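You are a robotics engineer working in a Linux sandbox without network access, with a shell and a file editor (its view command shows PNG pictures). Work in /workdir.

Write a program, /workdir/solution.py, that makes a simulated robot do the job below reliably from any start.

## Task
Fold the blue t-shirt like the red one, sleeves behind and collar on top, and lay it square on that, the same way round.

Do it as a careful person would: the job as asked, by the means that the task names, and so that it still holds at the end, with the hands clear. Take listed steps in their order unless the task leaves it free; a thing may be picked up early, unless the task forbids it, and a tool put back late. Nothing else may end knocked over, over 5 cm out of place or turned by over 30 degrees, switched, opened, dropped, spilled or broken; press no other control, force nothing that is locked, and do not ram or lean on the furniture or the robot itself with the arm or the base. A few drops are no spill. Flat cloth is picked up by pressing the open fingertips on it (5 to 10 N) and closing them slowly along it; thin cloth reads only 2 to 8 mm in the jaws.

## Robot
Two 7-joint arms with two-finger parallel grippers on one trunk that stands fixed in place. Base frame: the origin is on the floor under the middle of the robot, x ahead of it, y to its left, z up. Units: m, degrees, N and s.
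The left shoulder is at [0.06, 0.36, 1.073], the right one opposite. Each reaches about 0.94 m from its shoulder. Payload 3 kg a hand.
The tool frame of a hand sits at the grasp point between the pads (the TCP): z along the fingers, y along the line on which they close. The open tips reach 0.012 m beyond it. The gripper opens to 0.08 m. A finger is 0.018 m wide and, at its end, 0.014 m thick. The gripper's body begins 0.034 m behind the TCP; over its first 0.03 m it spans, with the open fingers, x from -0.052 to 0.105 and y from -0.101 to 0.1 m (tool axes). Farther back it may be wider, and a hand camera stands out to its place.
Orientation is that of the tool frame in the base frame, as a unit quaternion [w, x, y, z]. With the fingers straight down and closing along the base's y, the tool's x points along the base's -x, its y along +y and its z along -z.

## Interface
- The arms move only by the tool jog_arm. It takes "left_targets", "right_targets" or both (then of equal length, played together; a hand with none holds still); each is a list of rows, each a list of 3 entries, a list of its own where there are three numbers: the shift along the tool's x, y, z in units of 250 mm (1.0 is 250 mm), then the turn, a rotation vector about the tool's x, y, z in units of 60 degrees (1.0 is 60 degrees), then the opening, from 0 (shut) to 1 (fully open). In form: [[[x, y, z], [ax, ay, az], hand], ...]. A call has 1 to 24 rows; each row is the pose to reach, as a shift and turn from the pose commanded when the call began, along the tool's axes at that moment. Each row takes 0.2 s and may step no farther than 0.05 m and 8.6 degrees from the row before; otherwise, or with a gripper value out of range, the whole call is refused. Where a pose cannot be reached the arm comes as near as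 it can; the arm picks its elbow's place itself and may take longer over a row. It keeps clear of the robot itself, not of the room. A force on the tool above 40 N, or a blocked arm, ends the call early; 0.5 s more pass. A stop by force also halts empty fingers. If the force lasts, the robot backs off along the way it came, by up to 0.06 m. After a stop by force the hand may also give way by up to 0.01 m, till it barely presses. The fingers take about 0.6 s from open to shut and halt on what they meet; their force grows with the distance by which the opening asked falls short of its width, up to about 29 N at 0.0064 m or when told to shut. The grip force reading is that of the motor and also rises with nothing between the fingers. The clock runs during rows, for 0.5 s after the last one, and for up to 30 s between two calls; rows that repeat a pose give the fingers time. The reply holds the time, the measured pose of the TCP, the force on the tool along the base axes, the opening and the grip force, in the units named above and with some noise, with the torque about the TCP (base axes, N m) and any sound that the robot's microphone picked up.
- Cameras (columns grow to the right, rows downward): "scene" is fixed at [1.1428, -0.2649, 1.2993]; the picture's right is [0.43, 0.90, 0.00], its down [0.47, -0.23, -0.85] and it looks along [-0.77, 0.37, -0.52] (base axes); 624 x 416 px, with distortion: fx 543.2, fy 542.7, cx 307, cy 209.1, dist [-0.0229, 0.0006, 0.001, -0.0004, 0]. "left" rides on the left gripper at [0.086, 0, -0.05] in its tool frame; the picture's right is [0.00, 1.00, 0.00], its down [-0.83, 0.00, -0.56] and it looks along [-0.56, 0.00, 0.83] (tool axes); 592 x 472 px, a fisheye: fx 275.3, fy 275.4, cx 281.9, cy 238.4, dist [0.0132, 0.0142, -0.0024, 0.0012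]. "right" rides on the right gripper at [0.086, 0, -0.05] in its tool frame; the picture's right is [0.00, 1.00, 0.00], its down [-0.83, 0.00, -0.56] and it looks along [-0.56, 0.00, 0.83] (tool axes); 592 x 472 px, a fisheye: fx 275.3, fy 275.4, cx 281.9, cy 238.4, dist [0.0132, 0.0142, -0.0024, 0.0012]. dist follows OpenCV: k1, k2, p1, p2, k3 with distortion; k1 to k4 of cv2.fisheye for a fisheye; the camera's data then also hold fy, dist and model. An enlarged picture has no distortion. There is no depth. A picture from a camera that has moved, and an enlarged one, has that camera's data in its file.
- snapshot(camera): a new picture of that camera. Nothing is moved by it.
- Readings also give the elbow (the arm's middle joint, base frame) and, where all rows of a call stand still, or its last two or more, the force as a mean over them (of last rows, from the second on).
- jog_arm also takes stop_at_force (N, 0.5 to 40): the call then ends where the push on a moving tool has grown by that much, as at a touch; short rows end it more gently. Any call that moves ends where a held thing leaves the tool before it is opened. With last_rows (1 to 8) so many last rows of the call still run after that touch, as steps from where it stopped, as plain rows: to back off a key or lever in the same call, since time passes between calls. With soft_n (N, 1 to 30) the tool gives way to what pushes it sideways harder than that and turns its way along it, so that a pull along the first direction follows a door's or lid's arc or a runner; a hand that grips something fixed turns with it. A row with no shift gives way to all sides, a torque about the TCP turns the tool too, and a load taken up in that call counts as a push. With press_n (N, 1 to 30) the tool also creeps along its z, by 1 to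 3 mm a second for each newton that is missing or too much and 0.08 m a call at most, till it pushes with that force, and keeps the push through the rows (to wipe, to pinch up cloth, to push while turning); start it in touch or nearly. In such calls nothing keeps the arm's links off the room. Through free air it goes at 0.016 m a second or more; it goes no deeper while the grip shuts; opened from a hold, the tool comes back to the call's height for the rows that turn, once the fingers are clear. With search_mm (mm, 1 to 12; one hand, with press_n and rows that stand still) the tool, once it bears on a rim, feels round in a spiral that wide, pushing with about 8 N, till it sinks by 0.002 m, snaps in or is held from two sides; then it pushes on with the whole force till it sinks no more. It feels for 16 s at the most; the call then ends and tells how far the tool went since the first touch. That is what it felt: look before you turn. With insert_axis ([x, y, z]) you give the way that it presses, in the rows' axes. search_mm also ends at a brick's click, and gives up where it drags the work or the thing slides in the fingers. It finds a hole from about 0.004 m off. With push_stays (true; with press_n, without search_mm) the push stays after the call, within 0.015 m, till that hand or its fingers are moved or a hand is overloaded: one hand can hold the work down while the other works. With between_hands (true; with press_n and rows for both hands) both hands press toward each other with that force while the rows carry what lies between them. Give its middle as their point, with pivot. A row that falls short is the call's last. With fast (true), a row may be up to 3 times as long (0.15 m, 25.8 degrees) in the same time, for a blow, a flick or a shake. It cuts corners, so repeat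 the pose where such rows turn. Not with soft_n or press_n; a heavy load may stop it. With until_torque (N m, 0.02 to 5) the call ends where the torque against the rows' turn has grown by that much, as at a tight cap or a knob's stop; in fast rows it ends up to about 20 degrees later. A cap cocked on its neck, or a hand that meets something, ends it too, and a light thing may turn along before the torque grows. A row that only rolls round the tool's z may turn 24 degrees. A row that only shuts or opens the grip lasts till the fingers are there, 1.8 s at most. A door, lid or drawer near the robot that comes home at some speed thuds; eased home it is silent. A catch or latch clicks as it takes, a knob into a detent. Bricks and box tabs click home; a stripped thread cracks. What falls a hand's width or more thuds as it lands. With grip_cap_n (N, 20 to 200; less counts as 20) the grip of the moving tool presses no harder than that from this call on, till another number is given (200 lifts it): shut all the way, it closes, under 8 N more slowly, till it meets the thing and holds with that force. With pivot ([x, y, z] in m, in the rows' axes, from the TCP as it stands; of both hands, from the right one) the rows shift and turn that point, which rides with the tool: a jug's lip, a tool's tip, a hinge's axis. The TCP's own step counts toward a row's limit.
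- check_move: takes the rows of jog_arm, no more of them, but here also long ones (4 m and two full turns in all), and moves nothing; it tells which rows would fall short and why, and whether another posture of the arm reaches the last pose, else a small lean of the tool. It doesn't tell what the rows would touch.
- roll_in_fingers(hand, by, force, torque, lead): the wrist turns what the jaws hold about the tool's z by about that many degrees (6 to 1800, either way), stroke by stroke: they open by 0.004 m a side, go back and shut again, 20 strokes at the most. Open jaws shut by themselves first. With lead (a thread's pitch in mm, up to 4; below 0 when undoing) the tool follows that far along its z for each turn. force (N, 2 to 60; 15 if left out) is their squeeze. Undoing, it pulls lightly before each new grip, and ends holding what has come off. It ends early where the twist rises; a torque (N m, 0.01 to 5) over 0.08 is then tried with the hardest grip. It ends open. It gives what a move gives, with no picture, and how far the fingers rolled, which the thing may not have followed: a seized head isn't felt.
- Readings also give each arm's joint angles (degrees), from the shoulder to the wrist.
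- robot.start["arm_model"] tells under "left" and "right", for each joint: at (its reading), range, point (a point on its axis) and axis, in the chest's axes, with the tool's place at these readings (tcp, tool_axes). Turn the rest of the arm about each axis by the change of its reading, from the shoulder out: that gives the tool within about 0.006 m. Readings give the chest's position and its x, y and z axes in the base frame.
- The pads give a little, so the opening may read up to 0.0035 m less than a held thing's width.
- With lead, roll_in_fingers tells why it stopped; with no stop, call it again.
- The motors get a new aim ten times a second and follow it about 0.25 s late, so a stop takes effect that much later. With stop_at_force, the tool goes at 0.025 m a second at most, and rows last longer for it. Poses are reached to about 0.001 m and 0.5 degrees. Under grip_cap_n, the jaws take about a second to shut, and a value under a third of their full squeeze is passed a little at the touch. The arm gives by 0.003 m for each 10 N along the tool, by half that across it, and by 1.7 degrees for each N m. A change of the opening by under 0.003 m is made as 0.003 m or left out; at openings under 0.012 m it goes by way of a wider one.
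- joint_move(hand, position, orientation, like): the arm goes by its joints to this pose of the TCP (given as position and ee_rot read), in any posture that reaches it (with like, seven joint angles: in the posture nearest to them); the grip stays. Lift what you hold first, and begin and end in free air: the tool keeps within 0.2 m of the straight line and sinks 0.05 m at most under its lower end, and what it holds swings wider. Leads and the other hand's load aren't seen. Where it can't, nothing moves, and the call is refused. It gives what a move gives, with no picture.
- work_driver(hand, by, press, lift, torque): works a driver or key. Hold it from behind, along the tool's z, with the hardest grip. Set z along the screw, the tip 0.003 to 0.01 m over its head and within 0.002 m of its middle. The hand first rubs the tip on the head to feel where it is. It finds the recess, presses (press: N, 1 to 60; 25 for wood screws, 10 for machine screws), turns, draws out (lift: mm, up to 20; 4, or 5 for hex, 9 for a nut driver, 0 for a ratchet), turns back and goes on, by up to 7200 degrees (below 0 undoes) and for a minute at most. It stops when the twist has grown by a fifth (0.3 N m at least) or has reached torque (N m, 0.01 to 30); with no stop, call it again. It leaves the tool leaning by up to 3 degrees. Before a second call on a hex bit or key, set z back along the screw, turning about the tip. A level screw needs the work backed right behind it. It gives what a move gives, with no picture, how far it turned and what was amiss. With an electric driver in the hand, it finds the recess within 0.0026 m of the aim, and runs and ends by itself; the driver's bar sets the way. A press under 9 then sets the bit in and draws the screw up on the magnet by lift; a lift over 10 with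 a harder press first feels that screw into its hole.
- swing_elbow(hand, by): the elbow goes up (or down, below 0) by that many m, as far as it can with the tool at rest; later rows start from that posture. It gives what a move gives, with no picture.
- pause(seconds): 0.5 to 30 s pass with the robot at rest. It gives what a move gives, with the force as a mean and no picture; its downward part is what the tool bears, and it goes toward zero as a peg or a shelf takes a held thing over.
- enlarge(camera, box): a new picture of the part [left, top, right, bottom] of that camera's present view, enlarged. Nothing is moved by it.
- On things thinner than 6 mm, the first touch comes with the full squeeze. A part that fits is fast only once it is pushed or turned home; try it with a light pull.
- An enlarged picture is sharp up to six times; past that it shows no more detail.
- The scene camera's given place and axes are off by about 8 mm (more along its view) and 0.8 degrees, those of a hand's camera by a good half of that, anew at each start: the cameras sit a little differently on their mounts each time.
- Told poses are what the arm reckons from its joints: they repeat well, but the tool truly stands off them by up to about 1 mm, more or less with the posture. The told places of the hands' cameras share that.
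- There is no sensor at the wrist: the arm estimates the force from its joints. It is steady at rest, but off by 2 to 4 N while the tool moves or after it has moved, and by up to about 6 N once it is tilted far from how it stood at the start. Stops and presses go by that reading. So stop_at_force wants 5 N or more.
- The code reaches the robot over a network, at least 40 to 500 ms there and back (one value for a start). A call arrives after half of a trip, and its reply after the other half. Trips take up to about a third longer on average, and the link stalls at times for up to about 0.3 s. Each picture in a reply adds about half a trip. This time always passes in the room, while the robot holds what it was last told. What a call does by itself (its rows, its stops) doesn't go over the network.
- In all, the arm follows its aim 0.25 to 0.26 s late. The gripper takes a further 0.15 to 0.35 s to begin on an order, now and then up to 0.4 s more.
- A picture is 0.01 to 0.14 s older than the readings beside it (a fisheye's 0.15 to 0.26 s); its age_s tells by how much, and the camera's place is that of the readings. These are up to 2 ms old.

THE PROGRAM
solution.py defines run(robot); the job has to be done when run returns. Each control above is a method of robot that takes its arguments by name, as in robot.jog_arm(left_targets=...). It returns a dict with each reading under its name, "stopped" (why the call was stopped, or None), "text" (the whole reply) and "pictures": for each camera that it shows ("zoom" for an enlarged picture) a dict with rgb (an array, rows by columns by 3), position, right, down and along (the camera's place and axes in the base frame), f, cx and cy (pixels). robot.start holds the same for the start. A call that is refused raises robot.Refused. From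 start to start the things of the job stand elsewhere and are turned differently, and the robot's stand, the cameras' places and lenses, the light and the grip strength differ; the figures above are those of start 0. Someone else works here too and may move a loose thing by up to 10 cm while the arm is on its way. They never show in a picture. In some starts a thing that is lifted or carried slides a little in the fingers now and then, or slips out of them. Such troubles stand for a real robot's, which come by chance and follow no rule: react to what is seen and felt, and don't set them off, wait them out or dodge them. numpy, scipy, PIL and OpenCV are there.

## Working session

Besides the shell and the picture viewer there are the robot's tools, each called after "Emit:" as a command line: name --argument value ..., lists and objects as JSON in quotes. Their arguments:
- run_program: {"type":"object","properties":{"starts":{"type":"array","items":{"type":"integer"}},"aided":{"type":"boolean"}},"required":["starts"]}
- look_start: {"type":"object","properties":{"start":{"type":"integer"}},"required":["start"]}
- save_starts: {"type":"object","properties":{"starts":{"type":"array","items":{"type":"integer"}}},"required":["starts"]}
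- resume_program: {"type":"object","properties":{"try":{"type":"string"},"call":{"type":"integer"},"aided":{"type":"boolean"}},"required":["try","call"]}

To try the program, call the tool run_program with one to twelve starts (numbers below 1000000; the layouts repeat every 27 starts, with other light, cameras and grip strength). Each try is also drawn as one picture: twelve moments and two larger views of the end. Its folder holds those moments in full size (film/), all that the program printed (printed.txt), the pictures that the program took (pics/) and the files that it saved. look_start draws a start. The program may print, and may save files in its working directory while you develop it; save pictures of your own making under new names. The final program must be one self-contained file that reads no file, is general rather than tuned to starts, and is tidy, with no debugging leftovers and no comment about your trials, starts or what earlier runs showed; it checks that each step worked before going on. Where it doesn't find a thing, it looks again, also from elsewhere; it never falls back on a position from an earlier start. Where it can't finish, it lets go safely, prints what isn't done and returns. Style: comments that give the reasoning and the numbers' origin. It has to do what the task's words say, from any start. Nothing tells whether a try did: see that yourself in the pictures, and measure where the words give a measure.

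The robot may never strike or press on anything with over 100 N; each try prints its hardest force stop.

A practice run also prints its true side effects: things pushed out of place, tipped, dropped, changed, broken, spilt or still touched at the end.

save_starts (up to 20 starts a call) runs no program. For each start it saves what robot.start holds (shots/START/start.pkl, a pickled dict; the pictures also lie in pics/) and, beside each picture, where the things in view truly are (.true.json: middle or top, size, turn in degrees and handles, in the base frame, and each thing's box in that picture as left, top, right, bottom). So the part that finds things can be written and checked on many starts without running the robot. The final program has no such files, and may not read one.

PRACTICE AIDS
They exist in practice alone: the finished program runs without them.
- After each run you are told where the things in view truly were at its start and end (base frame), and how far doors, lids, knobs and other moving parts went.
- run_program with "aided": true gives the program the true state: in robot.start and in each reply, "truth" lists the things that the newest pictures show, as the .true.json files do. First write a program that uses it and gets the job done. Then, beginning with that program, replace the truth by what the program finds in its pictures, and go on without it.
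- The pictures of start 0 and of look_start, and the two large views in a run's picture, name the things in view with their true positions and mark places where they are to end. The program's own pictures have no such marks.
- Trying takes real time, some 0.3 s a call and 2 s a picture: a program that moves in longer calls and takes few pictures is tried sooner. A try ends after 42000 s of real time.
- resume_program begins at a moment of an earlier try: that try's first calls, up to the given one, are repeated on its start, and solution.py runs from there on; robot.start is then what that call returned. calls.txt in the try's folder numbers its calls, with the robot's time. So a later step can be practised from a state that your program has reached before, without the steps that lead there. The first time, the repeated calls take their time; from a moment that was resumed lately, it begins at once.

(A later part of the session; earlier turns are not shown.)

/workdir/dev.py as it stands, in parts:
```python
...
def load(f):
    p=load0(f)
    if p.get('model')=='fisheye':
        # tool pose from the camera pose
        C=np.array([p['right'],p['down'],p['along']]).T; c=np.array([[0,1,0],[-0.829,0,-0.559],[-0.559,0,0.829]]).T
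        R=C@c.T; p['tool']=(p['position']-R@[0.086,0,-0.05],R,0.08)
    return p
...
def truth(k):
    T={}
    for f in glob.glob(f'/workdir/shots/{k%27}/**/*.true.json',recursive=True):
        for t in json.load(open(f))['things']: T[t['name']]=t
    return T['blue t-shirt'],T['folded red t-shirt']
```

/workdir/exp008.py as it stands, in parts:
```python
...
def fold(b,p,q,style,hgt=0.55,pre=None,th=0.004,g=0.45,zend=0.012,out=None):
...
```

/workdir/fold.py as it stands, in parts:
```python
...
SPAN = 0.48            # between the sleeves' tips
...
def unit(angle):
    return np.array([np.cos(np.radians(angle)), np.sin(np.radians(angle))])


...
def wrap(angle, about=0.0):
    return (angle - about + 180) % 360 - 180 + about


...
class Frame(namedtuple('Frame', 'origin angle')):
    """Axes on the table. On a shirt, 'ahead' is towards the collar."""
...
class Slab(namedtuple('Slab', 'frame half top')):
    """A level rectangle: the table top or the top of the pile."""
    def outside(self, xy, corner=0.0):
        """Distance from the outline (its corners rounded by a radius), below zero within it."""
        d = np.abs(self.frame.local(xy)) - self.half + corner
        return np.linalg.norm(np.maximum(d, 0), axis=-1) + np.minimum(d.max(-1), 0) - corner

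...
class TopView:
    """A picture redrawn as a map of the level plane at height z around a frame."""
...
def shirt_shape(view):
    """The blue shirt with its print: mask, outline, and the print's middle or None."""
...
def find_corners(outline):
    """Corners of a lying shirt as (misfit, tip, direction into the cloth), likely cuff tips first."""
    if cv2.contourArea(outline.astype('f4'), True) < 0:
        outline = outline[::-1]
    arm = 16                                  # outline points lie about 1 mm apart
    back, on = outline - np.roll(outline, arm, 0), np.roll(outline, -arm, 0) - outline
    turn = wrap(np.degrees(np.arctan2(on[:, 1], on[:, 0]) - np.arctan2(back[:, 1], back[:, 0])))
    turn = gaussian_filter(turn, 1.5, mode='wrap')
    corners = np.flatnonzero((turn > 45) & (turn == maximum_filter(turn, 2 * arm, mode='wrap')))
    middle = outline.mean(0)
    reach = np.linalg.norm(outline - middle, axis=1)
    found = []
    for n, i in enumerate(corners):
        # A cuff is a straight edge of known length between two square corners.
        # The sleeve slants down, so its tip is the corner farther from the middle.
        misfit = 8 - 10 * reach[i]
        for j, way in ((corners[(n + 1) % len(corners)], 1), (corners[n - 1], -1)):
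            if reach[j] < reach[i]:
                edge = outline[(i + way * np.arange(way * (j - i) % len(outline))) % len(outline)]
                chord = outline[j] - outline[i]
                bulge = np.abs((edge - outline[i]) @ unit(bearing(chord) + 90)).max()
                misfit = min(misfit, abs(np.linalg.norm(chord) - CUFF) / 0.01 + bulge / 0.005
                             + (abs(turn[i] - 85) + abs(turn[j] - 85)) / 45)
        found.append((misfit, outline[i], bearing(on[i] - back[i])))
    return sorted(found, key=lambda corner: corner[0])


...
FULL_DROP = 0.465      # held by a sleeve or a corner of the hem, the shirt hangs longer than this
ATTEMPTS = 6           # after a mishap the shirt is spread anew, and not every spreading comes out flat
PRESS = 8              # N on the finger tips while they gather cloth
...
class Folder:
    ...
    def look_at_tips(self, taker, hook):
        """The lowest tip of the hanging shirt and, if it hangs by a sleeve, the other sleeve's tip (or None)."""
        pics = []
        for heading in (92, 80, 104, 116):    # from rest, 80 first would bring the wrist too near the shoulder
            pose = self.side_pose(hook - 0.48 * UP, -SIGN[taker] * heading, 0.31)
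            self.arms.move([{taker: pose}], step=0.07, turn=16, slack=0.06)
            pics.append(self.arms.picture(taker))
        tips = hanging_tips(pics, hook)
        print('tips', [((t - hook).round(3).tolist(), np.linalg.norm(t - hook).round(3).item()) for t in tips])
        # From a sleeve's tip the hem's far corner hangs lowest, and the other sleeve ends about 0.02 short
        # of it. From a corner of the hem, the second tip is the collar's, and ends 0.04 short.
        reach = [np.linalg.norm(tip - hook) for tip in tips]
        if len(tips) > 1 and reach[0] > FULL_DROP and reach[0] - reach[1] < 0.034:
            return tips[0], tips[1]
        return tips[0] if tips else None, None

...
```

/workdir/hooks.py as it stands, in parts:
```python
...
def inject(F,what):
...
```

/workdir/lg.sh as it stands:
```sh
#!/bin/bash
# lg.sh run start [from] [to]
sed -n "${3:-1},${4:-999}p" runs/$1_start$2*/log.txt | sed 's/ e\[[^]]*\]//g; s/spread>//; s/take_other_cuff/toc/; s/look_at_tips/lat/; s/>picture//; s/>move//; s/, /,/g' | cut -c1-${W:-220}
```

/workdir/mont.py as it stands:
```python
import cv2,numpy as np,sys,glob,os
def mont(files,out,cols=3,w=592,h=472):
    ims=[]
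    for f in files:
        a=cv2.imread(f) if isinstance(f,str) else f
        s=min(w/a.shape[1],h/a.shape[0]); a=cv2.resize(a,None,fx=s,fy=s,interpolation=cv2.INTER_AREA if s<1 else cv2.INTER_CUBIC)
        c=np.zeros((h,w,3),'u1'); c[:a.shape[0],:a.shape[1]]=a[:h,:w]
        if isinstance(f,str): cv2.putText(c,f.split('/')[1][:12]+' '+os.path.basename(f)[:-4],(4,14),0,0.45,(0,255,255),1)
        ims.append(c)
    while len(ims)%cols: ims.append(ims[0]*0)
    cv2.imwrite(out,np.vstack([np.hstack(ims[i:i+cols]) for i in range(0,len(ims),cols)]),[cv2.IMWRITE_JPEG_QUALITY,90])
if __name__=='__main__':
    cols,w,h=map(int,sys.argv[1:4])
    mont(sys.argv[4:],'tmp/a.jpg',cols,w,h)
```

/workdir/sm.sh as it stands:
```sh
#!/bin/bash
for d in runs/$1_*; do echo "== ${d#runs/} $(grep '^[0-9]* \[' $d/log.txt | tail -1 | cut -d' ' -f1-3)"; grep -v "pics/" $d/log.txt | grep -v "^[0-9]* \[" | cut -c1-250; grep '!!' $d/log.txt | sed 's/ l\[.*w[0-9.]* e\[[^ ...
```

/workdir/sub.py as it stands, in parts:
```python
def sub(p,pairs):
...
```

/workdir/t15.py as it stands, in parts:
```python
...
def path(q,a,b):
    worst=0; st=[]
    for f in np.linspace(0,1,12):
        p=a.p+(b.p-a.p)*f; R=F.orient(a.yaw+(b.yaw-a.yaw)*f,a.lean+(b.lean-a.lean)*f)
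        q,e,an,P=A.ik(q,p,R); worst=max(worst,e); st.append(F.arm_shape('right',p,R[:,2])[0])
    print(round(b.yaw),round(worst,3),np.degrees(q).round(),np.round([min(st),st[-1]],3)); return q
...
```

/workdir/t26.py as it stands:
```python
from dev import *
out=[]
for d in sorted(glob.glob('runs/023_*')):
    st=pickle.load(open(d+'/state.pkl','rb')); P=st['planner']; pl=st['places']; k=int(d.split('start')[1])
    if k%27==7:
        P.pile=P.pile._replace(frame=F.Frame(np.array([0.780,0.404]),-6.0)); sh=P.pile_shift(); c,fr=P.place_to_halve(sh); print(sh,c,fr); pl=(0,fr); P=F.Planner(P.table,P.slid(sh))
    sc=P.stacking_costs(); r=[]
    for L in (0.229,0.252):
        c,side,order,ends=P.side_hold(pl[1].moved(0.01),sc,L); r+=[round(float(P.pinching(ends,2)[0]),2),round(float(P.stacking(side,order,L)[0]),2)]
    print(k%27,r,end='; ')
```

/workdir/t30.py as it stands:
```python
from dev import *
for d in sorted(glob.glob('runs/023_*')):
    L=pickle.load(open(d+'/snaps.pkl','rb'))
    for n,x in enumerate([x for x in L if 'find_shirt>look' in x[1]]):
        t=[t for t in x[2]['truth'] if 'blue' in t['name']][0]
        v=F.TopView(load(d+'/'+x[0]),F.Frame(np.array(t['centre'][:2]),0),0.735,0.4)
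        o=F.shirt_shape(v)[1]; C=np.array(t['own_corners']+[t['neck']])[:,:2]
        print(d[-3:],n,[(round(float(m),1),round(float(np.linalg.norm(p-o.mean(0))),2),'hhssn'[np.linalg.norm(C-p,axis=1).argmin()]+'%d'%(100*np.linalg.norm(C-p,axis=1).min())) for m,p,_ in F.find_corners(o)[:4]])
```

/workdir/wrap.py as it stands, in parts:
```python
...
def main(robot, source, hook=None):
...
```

```bash
cd /workdir; python3 - <<'E'
from sub import sub
sub('src/b_vision.py',[("""        misfit = 8 - 10 * reach[i]
""","""        # Failing a cuff, the corner that stands out farthest will do.
        misfit = 9 - 25 * reach[i]
""")])
sub('src/e_steps.py',[("""        if len(tips) > 1 and reach[0] > FULL_DROP and reach[0] - reach[1] < 0.034:
""","""        if len(tips) > 1 and reach[1] > SPAN - 0.02 and reach[0] - reach[1] < 0.034:
"""),("ATTEMPTS = 6 ","ATTEMPTS = 4 ")])
E
python3 t30.py | grep -v " 0 \[" | cut -c1-70 | head -8
cat > solution.py <<'E'
import sys
sys.path.insert(0,'/workdir')
import wrap, hooks
PLAN={412:'stack',330:'stack',332:'halve',333:'slip_stack',334:'slip_halve',339:'halve',335:'drop'}
def hook(F,robot,k):
    if k in PLAN: hooks.inject(F,PLAN[k])
def run(robot): wrap.main(robot,open('/workdir/fold.py').read(),hook)
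E
python3 -c "import dev"; python3 t26.py; cp -r src src_026
```

```text
110 1 [(3.6, 0.22, 's3'), (3.9, 0.2, 's2'), (4.1, 0.2, 's6'), (4.1, 0.
110 2 [(1.3, 0.14, 's1'), (1.9, 0.28, 'h0'), (2.4, 0.22, 's1'), (3.5, 
111 1 [(5.2, 0.15, 's15'), (5.2, 0.15, 'h8'), (5.2, 0.15, 's16'), (5.2
111 2 [(3.5, 0.22, 's3'), (3.9, 0.21, 's7'), (3.9, 0.2, 's11'), (4.1, 
112 1 [(3.0, 0.11, 'h10'), (6.1, 0.12, 'n5'), (6.1, 0.11, 's4'), (6.2,
112 2 [(2.7, 0.25, 'h0'), (3.4, 0.22, 's10'), (3.7, 0.21, 'n5'), (4.2,
113 1 [(3.4, 0.22, 's2'), (3.4, 0.18, 'h0'), (4.1, 0.2, 'h15'), (4.1, 
113 2 [(1.7, 0.23, 's0'), (2.2, 0.27, 'h1'), (2.9, 0.24, 'n5'), (3.8, 
2 [0.0, 0.31, 0.0, 0.31]; 3 [0.0, 0.38, 0.0, 0.38]; 4 [0.0, 0.56, 0.0, 0.62]; 5 [0.06, 0.56, 0.06, 1.17]; 6 [0.0, 0.33, 0.0, 0.37]; [-0.049 -0.28 ] 2.587292811310072 Frame(origin=array([ 0.6985, -0.2365]), angle=np.float64(75.0))
7 [0.06, 0.8, 0.06, 0.9]; 8 [0.0, 0.8, 0.0, 1.1]; 9 [0.0, 0.62, 0.0, 0.76]; 15 [0.06, 0.48, 0.06, 0.5]; 19 [1.66, 0.31, 3.26, 0.33]; 22 [0.0, 0.27, 0.0, 0.31]; [-0.049 -0.28 ] 2.380645605759032 Frame(origin=array([ 0.6935, -0.2415]), angle=np.float64(75.0))
7 [0.06, 0.8, 0.06, 0.9]; 
```

Emit:
run_program --starts '[331,358,412,343,330,332,333,334,339,335]' --aided true

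```text
start 331: the program ran to its end; ended at 891 s after 612 calls; force stops 0; side effects: none; picture: runs/026_start331/film.png
truly, at the start (base frame, m): blue t-shirt middle [0.717, 0.09, 0.752], its own corners (two of the hem, then the upper outer ends) [[0.67, 0.06, 0.733], [0.72, 0.097, 0.732], [0.758, 0.034, 0.731], [0.658, 0.198, 0.732]], the middle of its top edge [0.758, 0.131, 0.732], 22% lying open; folded red t-shirt middle [0.781, 0.405, 0.761], turned -97.0 degrees; folded white t-shirt middle [0.787, 0.399, 0.74], turned -98.0 degrees
truly, at the end (base frame, m): blue t-shirt middle [0.744, 0.024, 0.743], its own corners (two of the hem, then the upper outer ends) [[0.719, -0.16, 0.734], [0.709, -0.162, 0.732], [0.638, 0.097, 0.738], [0.666, 0.1, 0.731]], the middle of its top edge [0.776, 0.219, 0.741], 44% lying open

start 358: the program ran to its end; ended at 863 s after 569 calls; force stops 1, the hardest at 40 N; side effects: none; picture: runs/026_start358/film.png
truly, at the start (base frame, m): blue t-shirt middle [0.717, 0.09, 0.752], its own corners (two of the hem, then the upper outer ends) [[0.67, 0.06, 0.733], [0.72, 0.096, 0.732], [0.758, 0.033, 0.731], [0.658, 0.198, 0.732]], the middle of its top edge [0.758, 0.131, 0.732], 22% lying open; folded red t-shirt middle [0.781, 0.405, 0.761], turned -97.0 degrees; folded white t-shirt middle [0.787, 0.399, 0.74], turned -98.0 degrees
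truly, at the end (base frame, m): blue t-shirt middle [0.741, 0.418, 0.785], its own corners (two of the hem, then the upper outer ends) [[0.837, 0.428, 0.773], [0.815, 0.41, 0.779], [0.789, 0.398, 0.773], [0.763, 0.375, 0.785]], the middle of its top edge [0.853, 0.397, 0.773], 27% lying open; folded red t-shirt middle [0.748, 0.411, 0.761], turned -95.0 degrees; folded white t-shirt middle [0.756, 0.408, 0.74], turned -95.0 degrees

start 412: the program ran to its end; ended at 807 s after 439 calls; force stops 0; side effects: none; picture: runs/026_start412/film.png
truly, at the start (base frame, m): blue t-shirt middle [0.717, 0.09, 0.752], its own corners (two of the hem, then the upper outer ends) [[0.67, 0.06, 0.733], [0.72, 0.097, 0.732], [0.758, 0.034, 0.731], [0.658, 0.198, 0.732]], the middle of its top edge [0.758, 0.131, 0.732], 22% lying open; folded red t-shirt middle [0.781, 0.405, 0.761], turned -97.0 degrees; folded white t-shirt middle [0.787, 0.399, 0.74], turned -98.0 degrees
truly, at the end (base frame, m): blue t-shirt middle [0.747, 0.108, 0.757], its own corners (two of the hem, then the upper outer ends) [[0.681, 0.055, 0.762], [0.608, 0.171, 0.732], [0.701, 0.064, 0.731], [0.823, 0.163, 0.731]], the middle of its top edge [0.769, 0.018, 0.734], 26% lying open

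start 343: the program ran to its end; ended at 333 s after 178 calls; force stops 0; side effects: none; picture: runs/026_start343/film.png
truly, at the start (base frame, m): blue t-shirt middle [0.421, -0.431, 0.752], its own corners (two of the hem, then the upper outer ends) [[0.367, -0.444, 0.733], [0.426, -0.426, 0.732], [0.44, -0.499, 0.731], [0.401, -0.31, 0.732]], the middle of its top edge [0.473, -0.406, 0.732], 22% lying open; folded red t-shirt middle [0.542, -0.147, 0.761], turned -82.0 degrees; folded white t-shirt middle [0.55, -0.139, 0.74], turned -83.0 degrees
truly, at the end (base frame, m): blue t-shirt middle [0.536, -0.145, 0.786], its own corners (two of the hem, then the upper outer ends) [[0.626, -0.103, 0.773], [0.616, -0.121, 0.773], [0.566, -0.14, 0.773], [0.584, -0.167, 0.793]], the middle of its top edge [0.65, -0.142, 0.774], 26% lying open; folded red t-shirt middle [0.541, -0.147, 0.761], turned -82.0 degrees; folded white t-shirt middle [0.55, -0.14, 0.74], turned -83.0 degrees

start 330: the program ran to its end; ended at 367 s after 225 calls; force stops 0; side effects: none; picture: runs/026_start330/film.png
truly, at the start (base frame, m): blue t-shirt middle [0.699, -0.142, 0.752], its own corners (two of the hem, then the upper outer ends) [[0.68, -0.194, 0.733], [0.697, -0.135, 0.732], [0.766, -0.161, 0.731], [0.585, -0.093, 0.731]], the middle of its top edge [0.705, -0.084, 0.732], 22% lying open; folded red t-shirt middle [0.498, 0.1, 0.761], turned -65.0 degrees; folded white t-shirt middle [0.501, 0.103, 0.74], turned -67.0 degrees
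truly, at the end (base frame, m): blue t-shirt middle [0.492, 0.097, 0.785], its own corners (two of the hem, then the upper outer ends) [[0.57, 0.167, 0.773], [0.557, 0.122, 0.774], [0.507, 0.124, 0.773], [0.534, 0.069, 0.789]], the middle of its top edge [0.596, 0.143, 0.773], 28% lying open; folded red t-shirt middle [0.498, 0.1, 0.761], turned -66.0 degrees; folded white t-shirt middle [0.501, 0.103, 0.74], turned -67.0 degrees

start 332: the program ran to its end; ended at 462 s after 348 calls; force stops 3, the hardest at 97 N; side effects: none; picture: runs/026_start332/film.png
truly, at the start (base frame, m): blue t-shirt middle [0.661, 0.014, 0.752], its own corners (two of the hem, then the upper outer ends) [[0.662, -0.041, 0.733], [0.657, 0.021, 0.732], [0.73, 0.02, 0.731], [0.538, 0.02, 0.732]], the middle of its top edge [0.647, 0.071, 0.732], 22% lying open; folded red t-shirt middle [0.512, 0.266, 0.761], turned -65.0 degrees; folded white t-shirt middle [0.516, 0.269, 0.74], turned -66.0 degrees
truly, at the end (base frame, m): blue t-shirt middle [0.676, -0.074, 0.732], its own corners (two of the hem, then the upper outer ends) [[0.531, 0.165, 0.735], [0.583, -0.124, 0.732], [0.939, -0.167, 0.737], [0.511, -0.075, 0.639]], the middle of its top edge [0.69, -0.245, 0.729], 53% lying open

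start 333: the program ran to its end; ended at 521 s after 306 calls; force stops 1, the hardest at 40 N; side effects: none; picture: runs/026_start333/film.png
truly, at the start (base frame, m): blue t-shirt middle [0.592, -0.077, 0.752], its own corners (two of the hem, then the upper outer ends) [[0.56, -0.122, 0.733], [0.593, -0.07, 0.732], [0.651, -0.115, 0.731], [0.497, 0.001, 0.732]], the middle of its top edge [0.615, -0.024, 0.732], 22% lying open; folded red t-shirt middle [0.409, 0.202, 0.761], turned -34.0 degrees; folded white t-shirt middle [0.409, 0.213, 0.74], turned -35.0 degrees
truly, at the end (base frame, m): blue t-shirt middle [0.405, 0.2, 0.785], its own corners (two of the hem, then the upper outer ends) [[0.432, 0.289, 0.773], [0.464, 0.261, 0.773], [0.407, 0.227, 0.773], [0.454, 0.202, 0.786]], the middle of its top edge [0.464, 0.299, 0.773], 28% lying open; folded red t-shirt middle [0.409, 0.202, 0.761], turned -34.0 degrees; folded white t-shirt middle [0.409, 0.213, 0.74], turned -35.0 degrees

start 334: the program ran to its end; ended at 595 s after 333 calls; force stops 1, the hardest at 40 N; side effects: none; picture: runs/026_start334/film.png
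truly, at the start (base frame, m): blue t-shirt middle [0.634, -0.008, 0.752], its own corners (two of the hem, then the upper outer ends) [[0.609, -0.058, 0.733], [0.634, -0.001, 0.732], [0.698, -0.036, 0.731], [0.528, 0.054, 0.732]], the middle of its top edge [0.648, 0.048, 0.732], 22% lying open; folded red t-shirt middle [0.473, 0.329, 0.761], turned -49.0 degrees; folded white t-shirt middle [0.479, 0.331, 0.74], turned -50.0 degrees
truly, at the end (base frame, m): blue t-shirt middle [0.46, 0.323, 0.787], its own corners (two of the hem, then the upper outer ends) [[0.502, 0.375, 0.775], [0.549, 0.358, 0.775], [0.453, 0.372, 0.794], [0.5, 0.327, 0.772]], the middle of its top edge [0.547, 0.408, 0.773], 29% lying open; folded red t-shirt middle [0.473, 0.329, 0.761], turned -49.0 degrees; folded white t-shirt middle [0.479, 0.331, 0.74], turned -50.0 degrees

start 339: the program ran to its end; ended at 349 s after 184 calls; force stops 0; side effects: none; picture: runs/026_start339/film.png
truly, at the start (base frame, m): blue t-shirt middle [0.479, -0.429, 0.752], its own corners (two of the hem, then the upper outer ends) [[0.428, -0.45, 0.733], [0.484, -0.423, 0.732], [0.51, -0.492, 0.731], [0.44, -0.312, 0.732]], the middle of its top edge [0.527, -0.396, 0.732], 22% lying open; folded red t-shirt middle [0.494, -0.092, 0.761], turned -93.0 degrees; folded white t-shirt middle [0.501, -0.094, 0.74], turned -94.0 degrees
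truly, at the end (base frame, m): blue t-shirt middle [0.49, -0.091, 0.786], its own corners (two of the hem, then the upper outer ends) [[0.582, -0.067, 0.773], [0.563, -0.083, 0.773], [0.511, -0.09, 0.772], [0.521, -0.129, 0.794]], the middle of its top edge [0.6, -0.108, 0.773], 27% lying open; folded red t-shirt middle [0.494, -0.092, 0.761], turned -93.0 degrees; folded white t-shirt middle [0.501, -0.094, 0.74], turned -94.0 degrees

start 335: the program ran to its end; ended at 362 s after 195 calls; force stops 0; side effects: none; picture: runs/026_start335/film.png
truly, at the start (base frame, m): blue t-shirt middle [0.683, -0.051, 0.752], its own corners (two of the hem, then the upper outer ends) [[0.67, -0.105, 0.733], [0.681, -0.044, 0.732], [0.752, -0.064, 0.731], [0.565, -0.014, 0.732]], the middle of its top edge [0.684, 0.007, 0.732], 22% lying open; folded red t-shirt middle [0.485, 0.229, 0.761], turned -26.0 degrees; folded white t-shirt middle [0.487, 0.237, 0.74], turned -27.0 degrees
truly, at the end (base frame, m): blue t-shirt middle [0.479, 0.223, 0.788], its own corners (two of the hem, then the upper outer ends) [[0.499, 0.309, 0.773], [0.505, 0.283, 0.782], [0.475, 0.253, 0.773], [0.524, 0.232, 0.791]], the middle of its top edge [0.528, 0.33, 0.773], 27% lying open; folded red t-shirt middle [0.485, 0.229, 0.761], turned -26.0 degrees; folded white t-shirt middle [0.487, 0.237, 0.74], turned -27.0 degrees
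```

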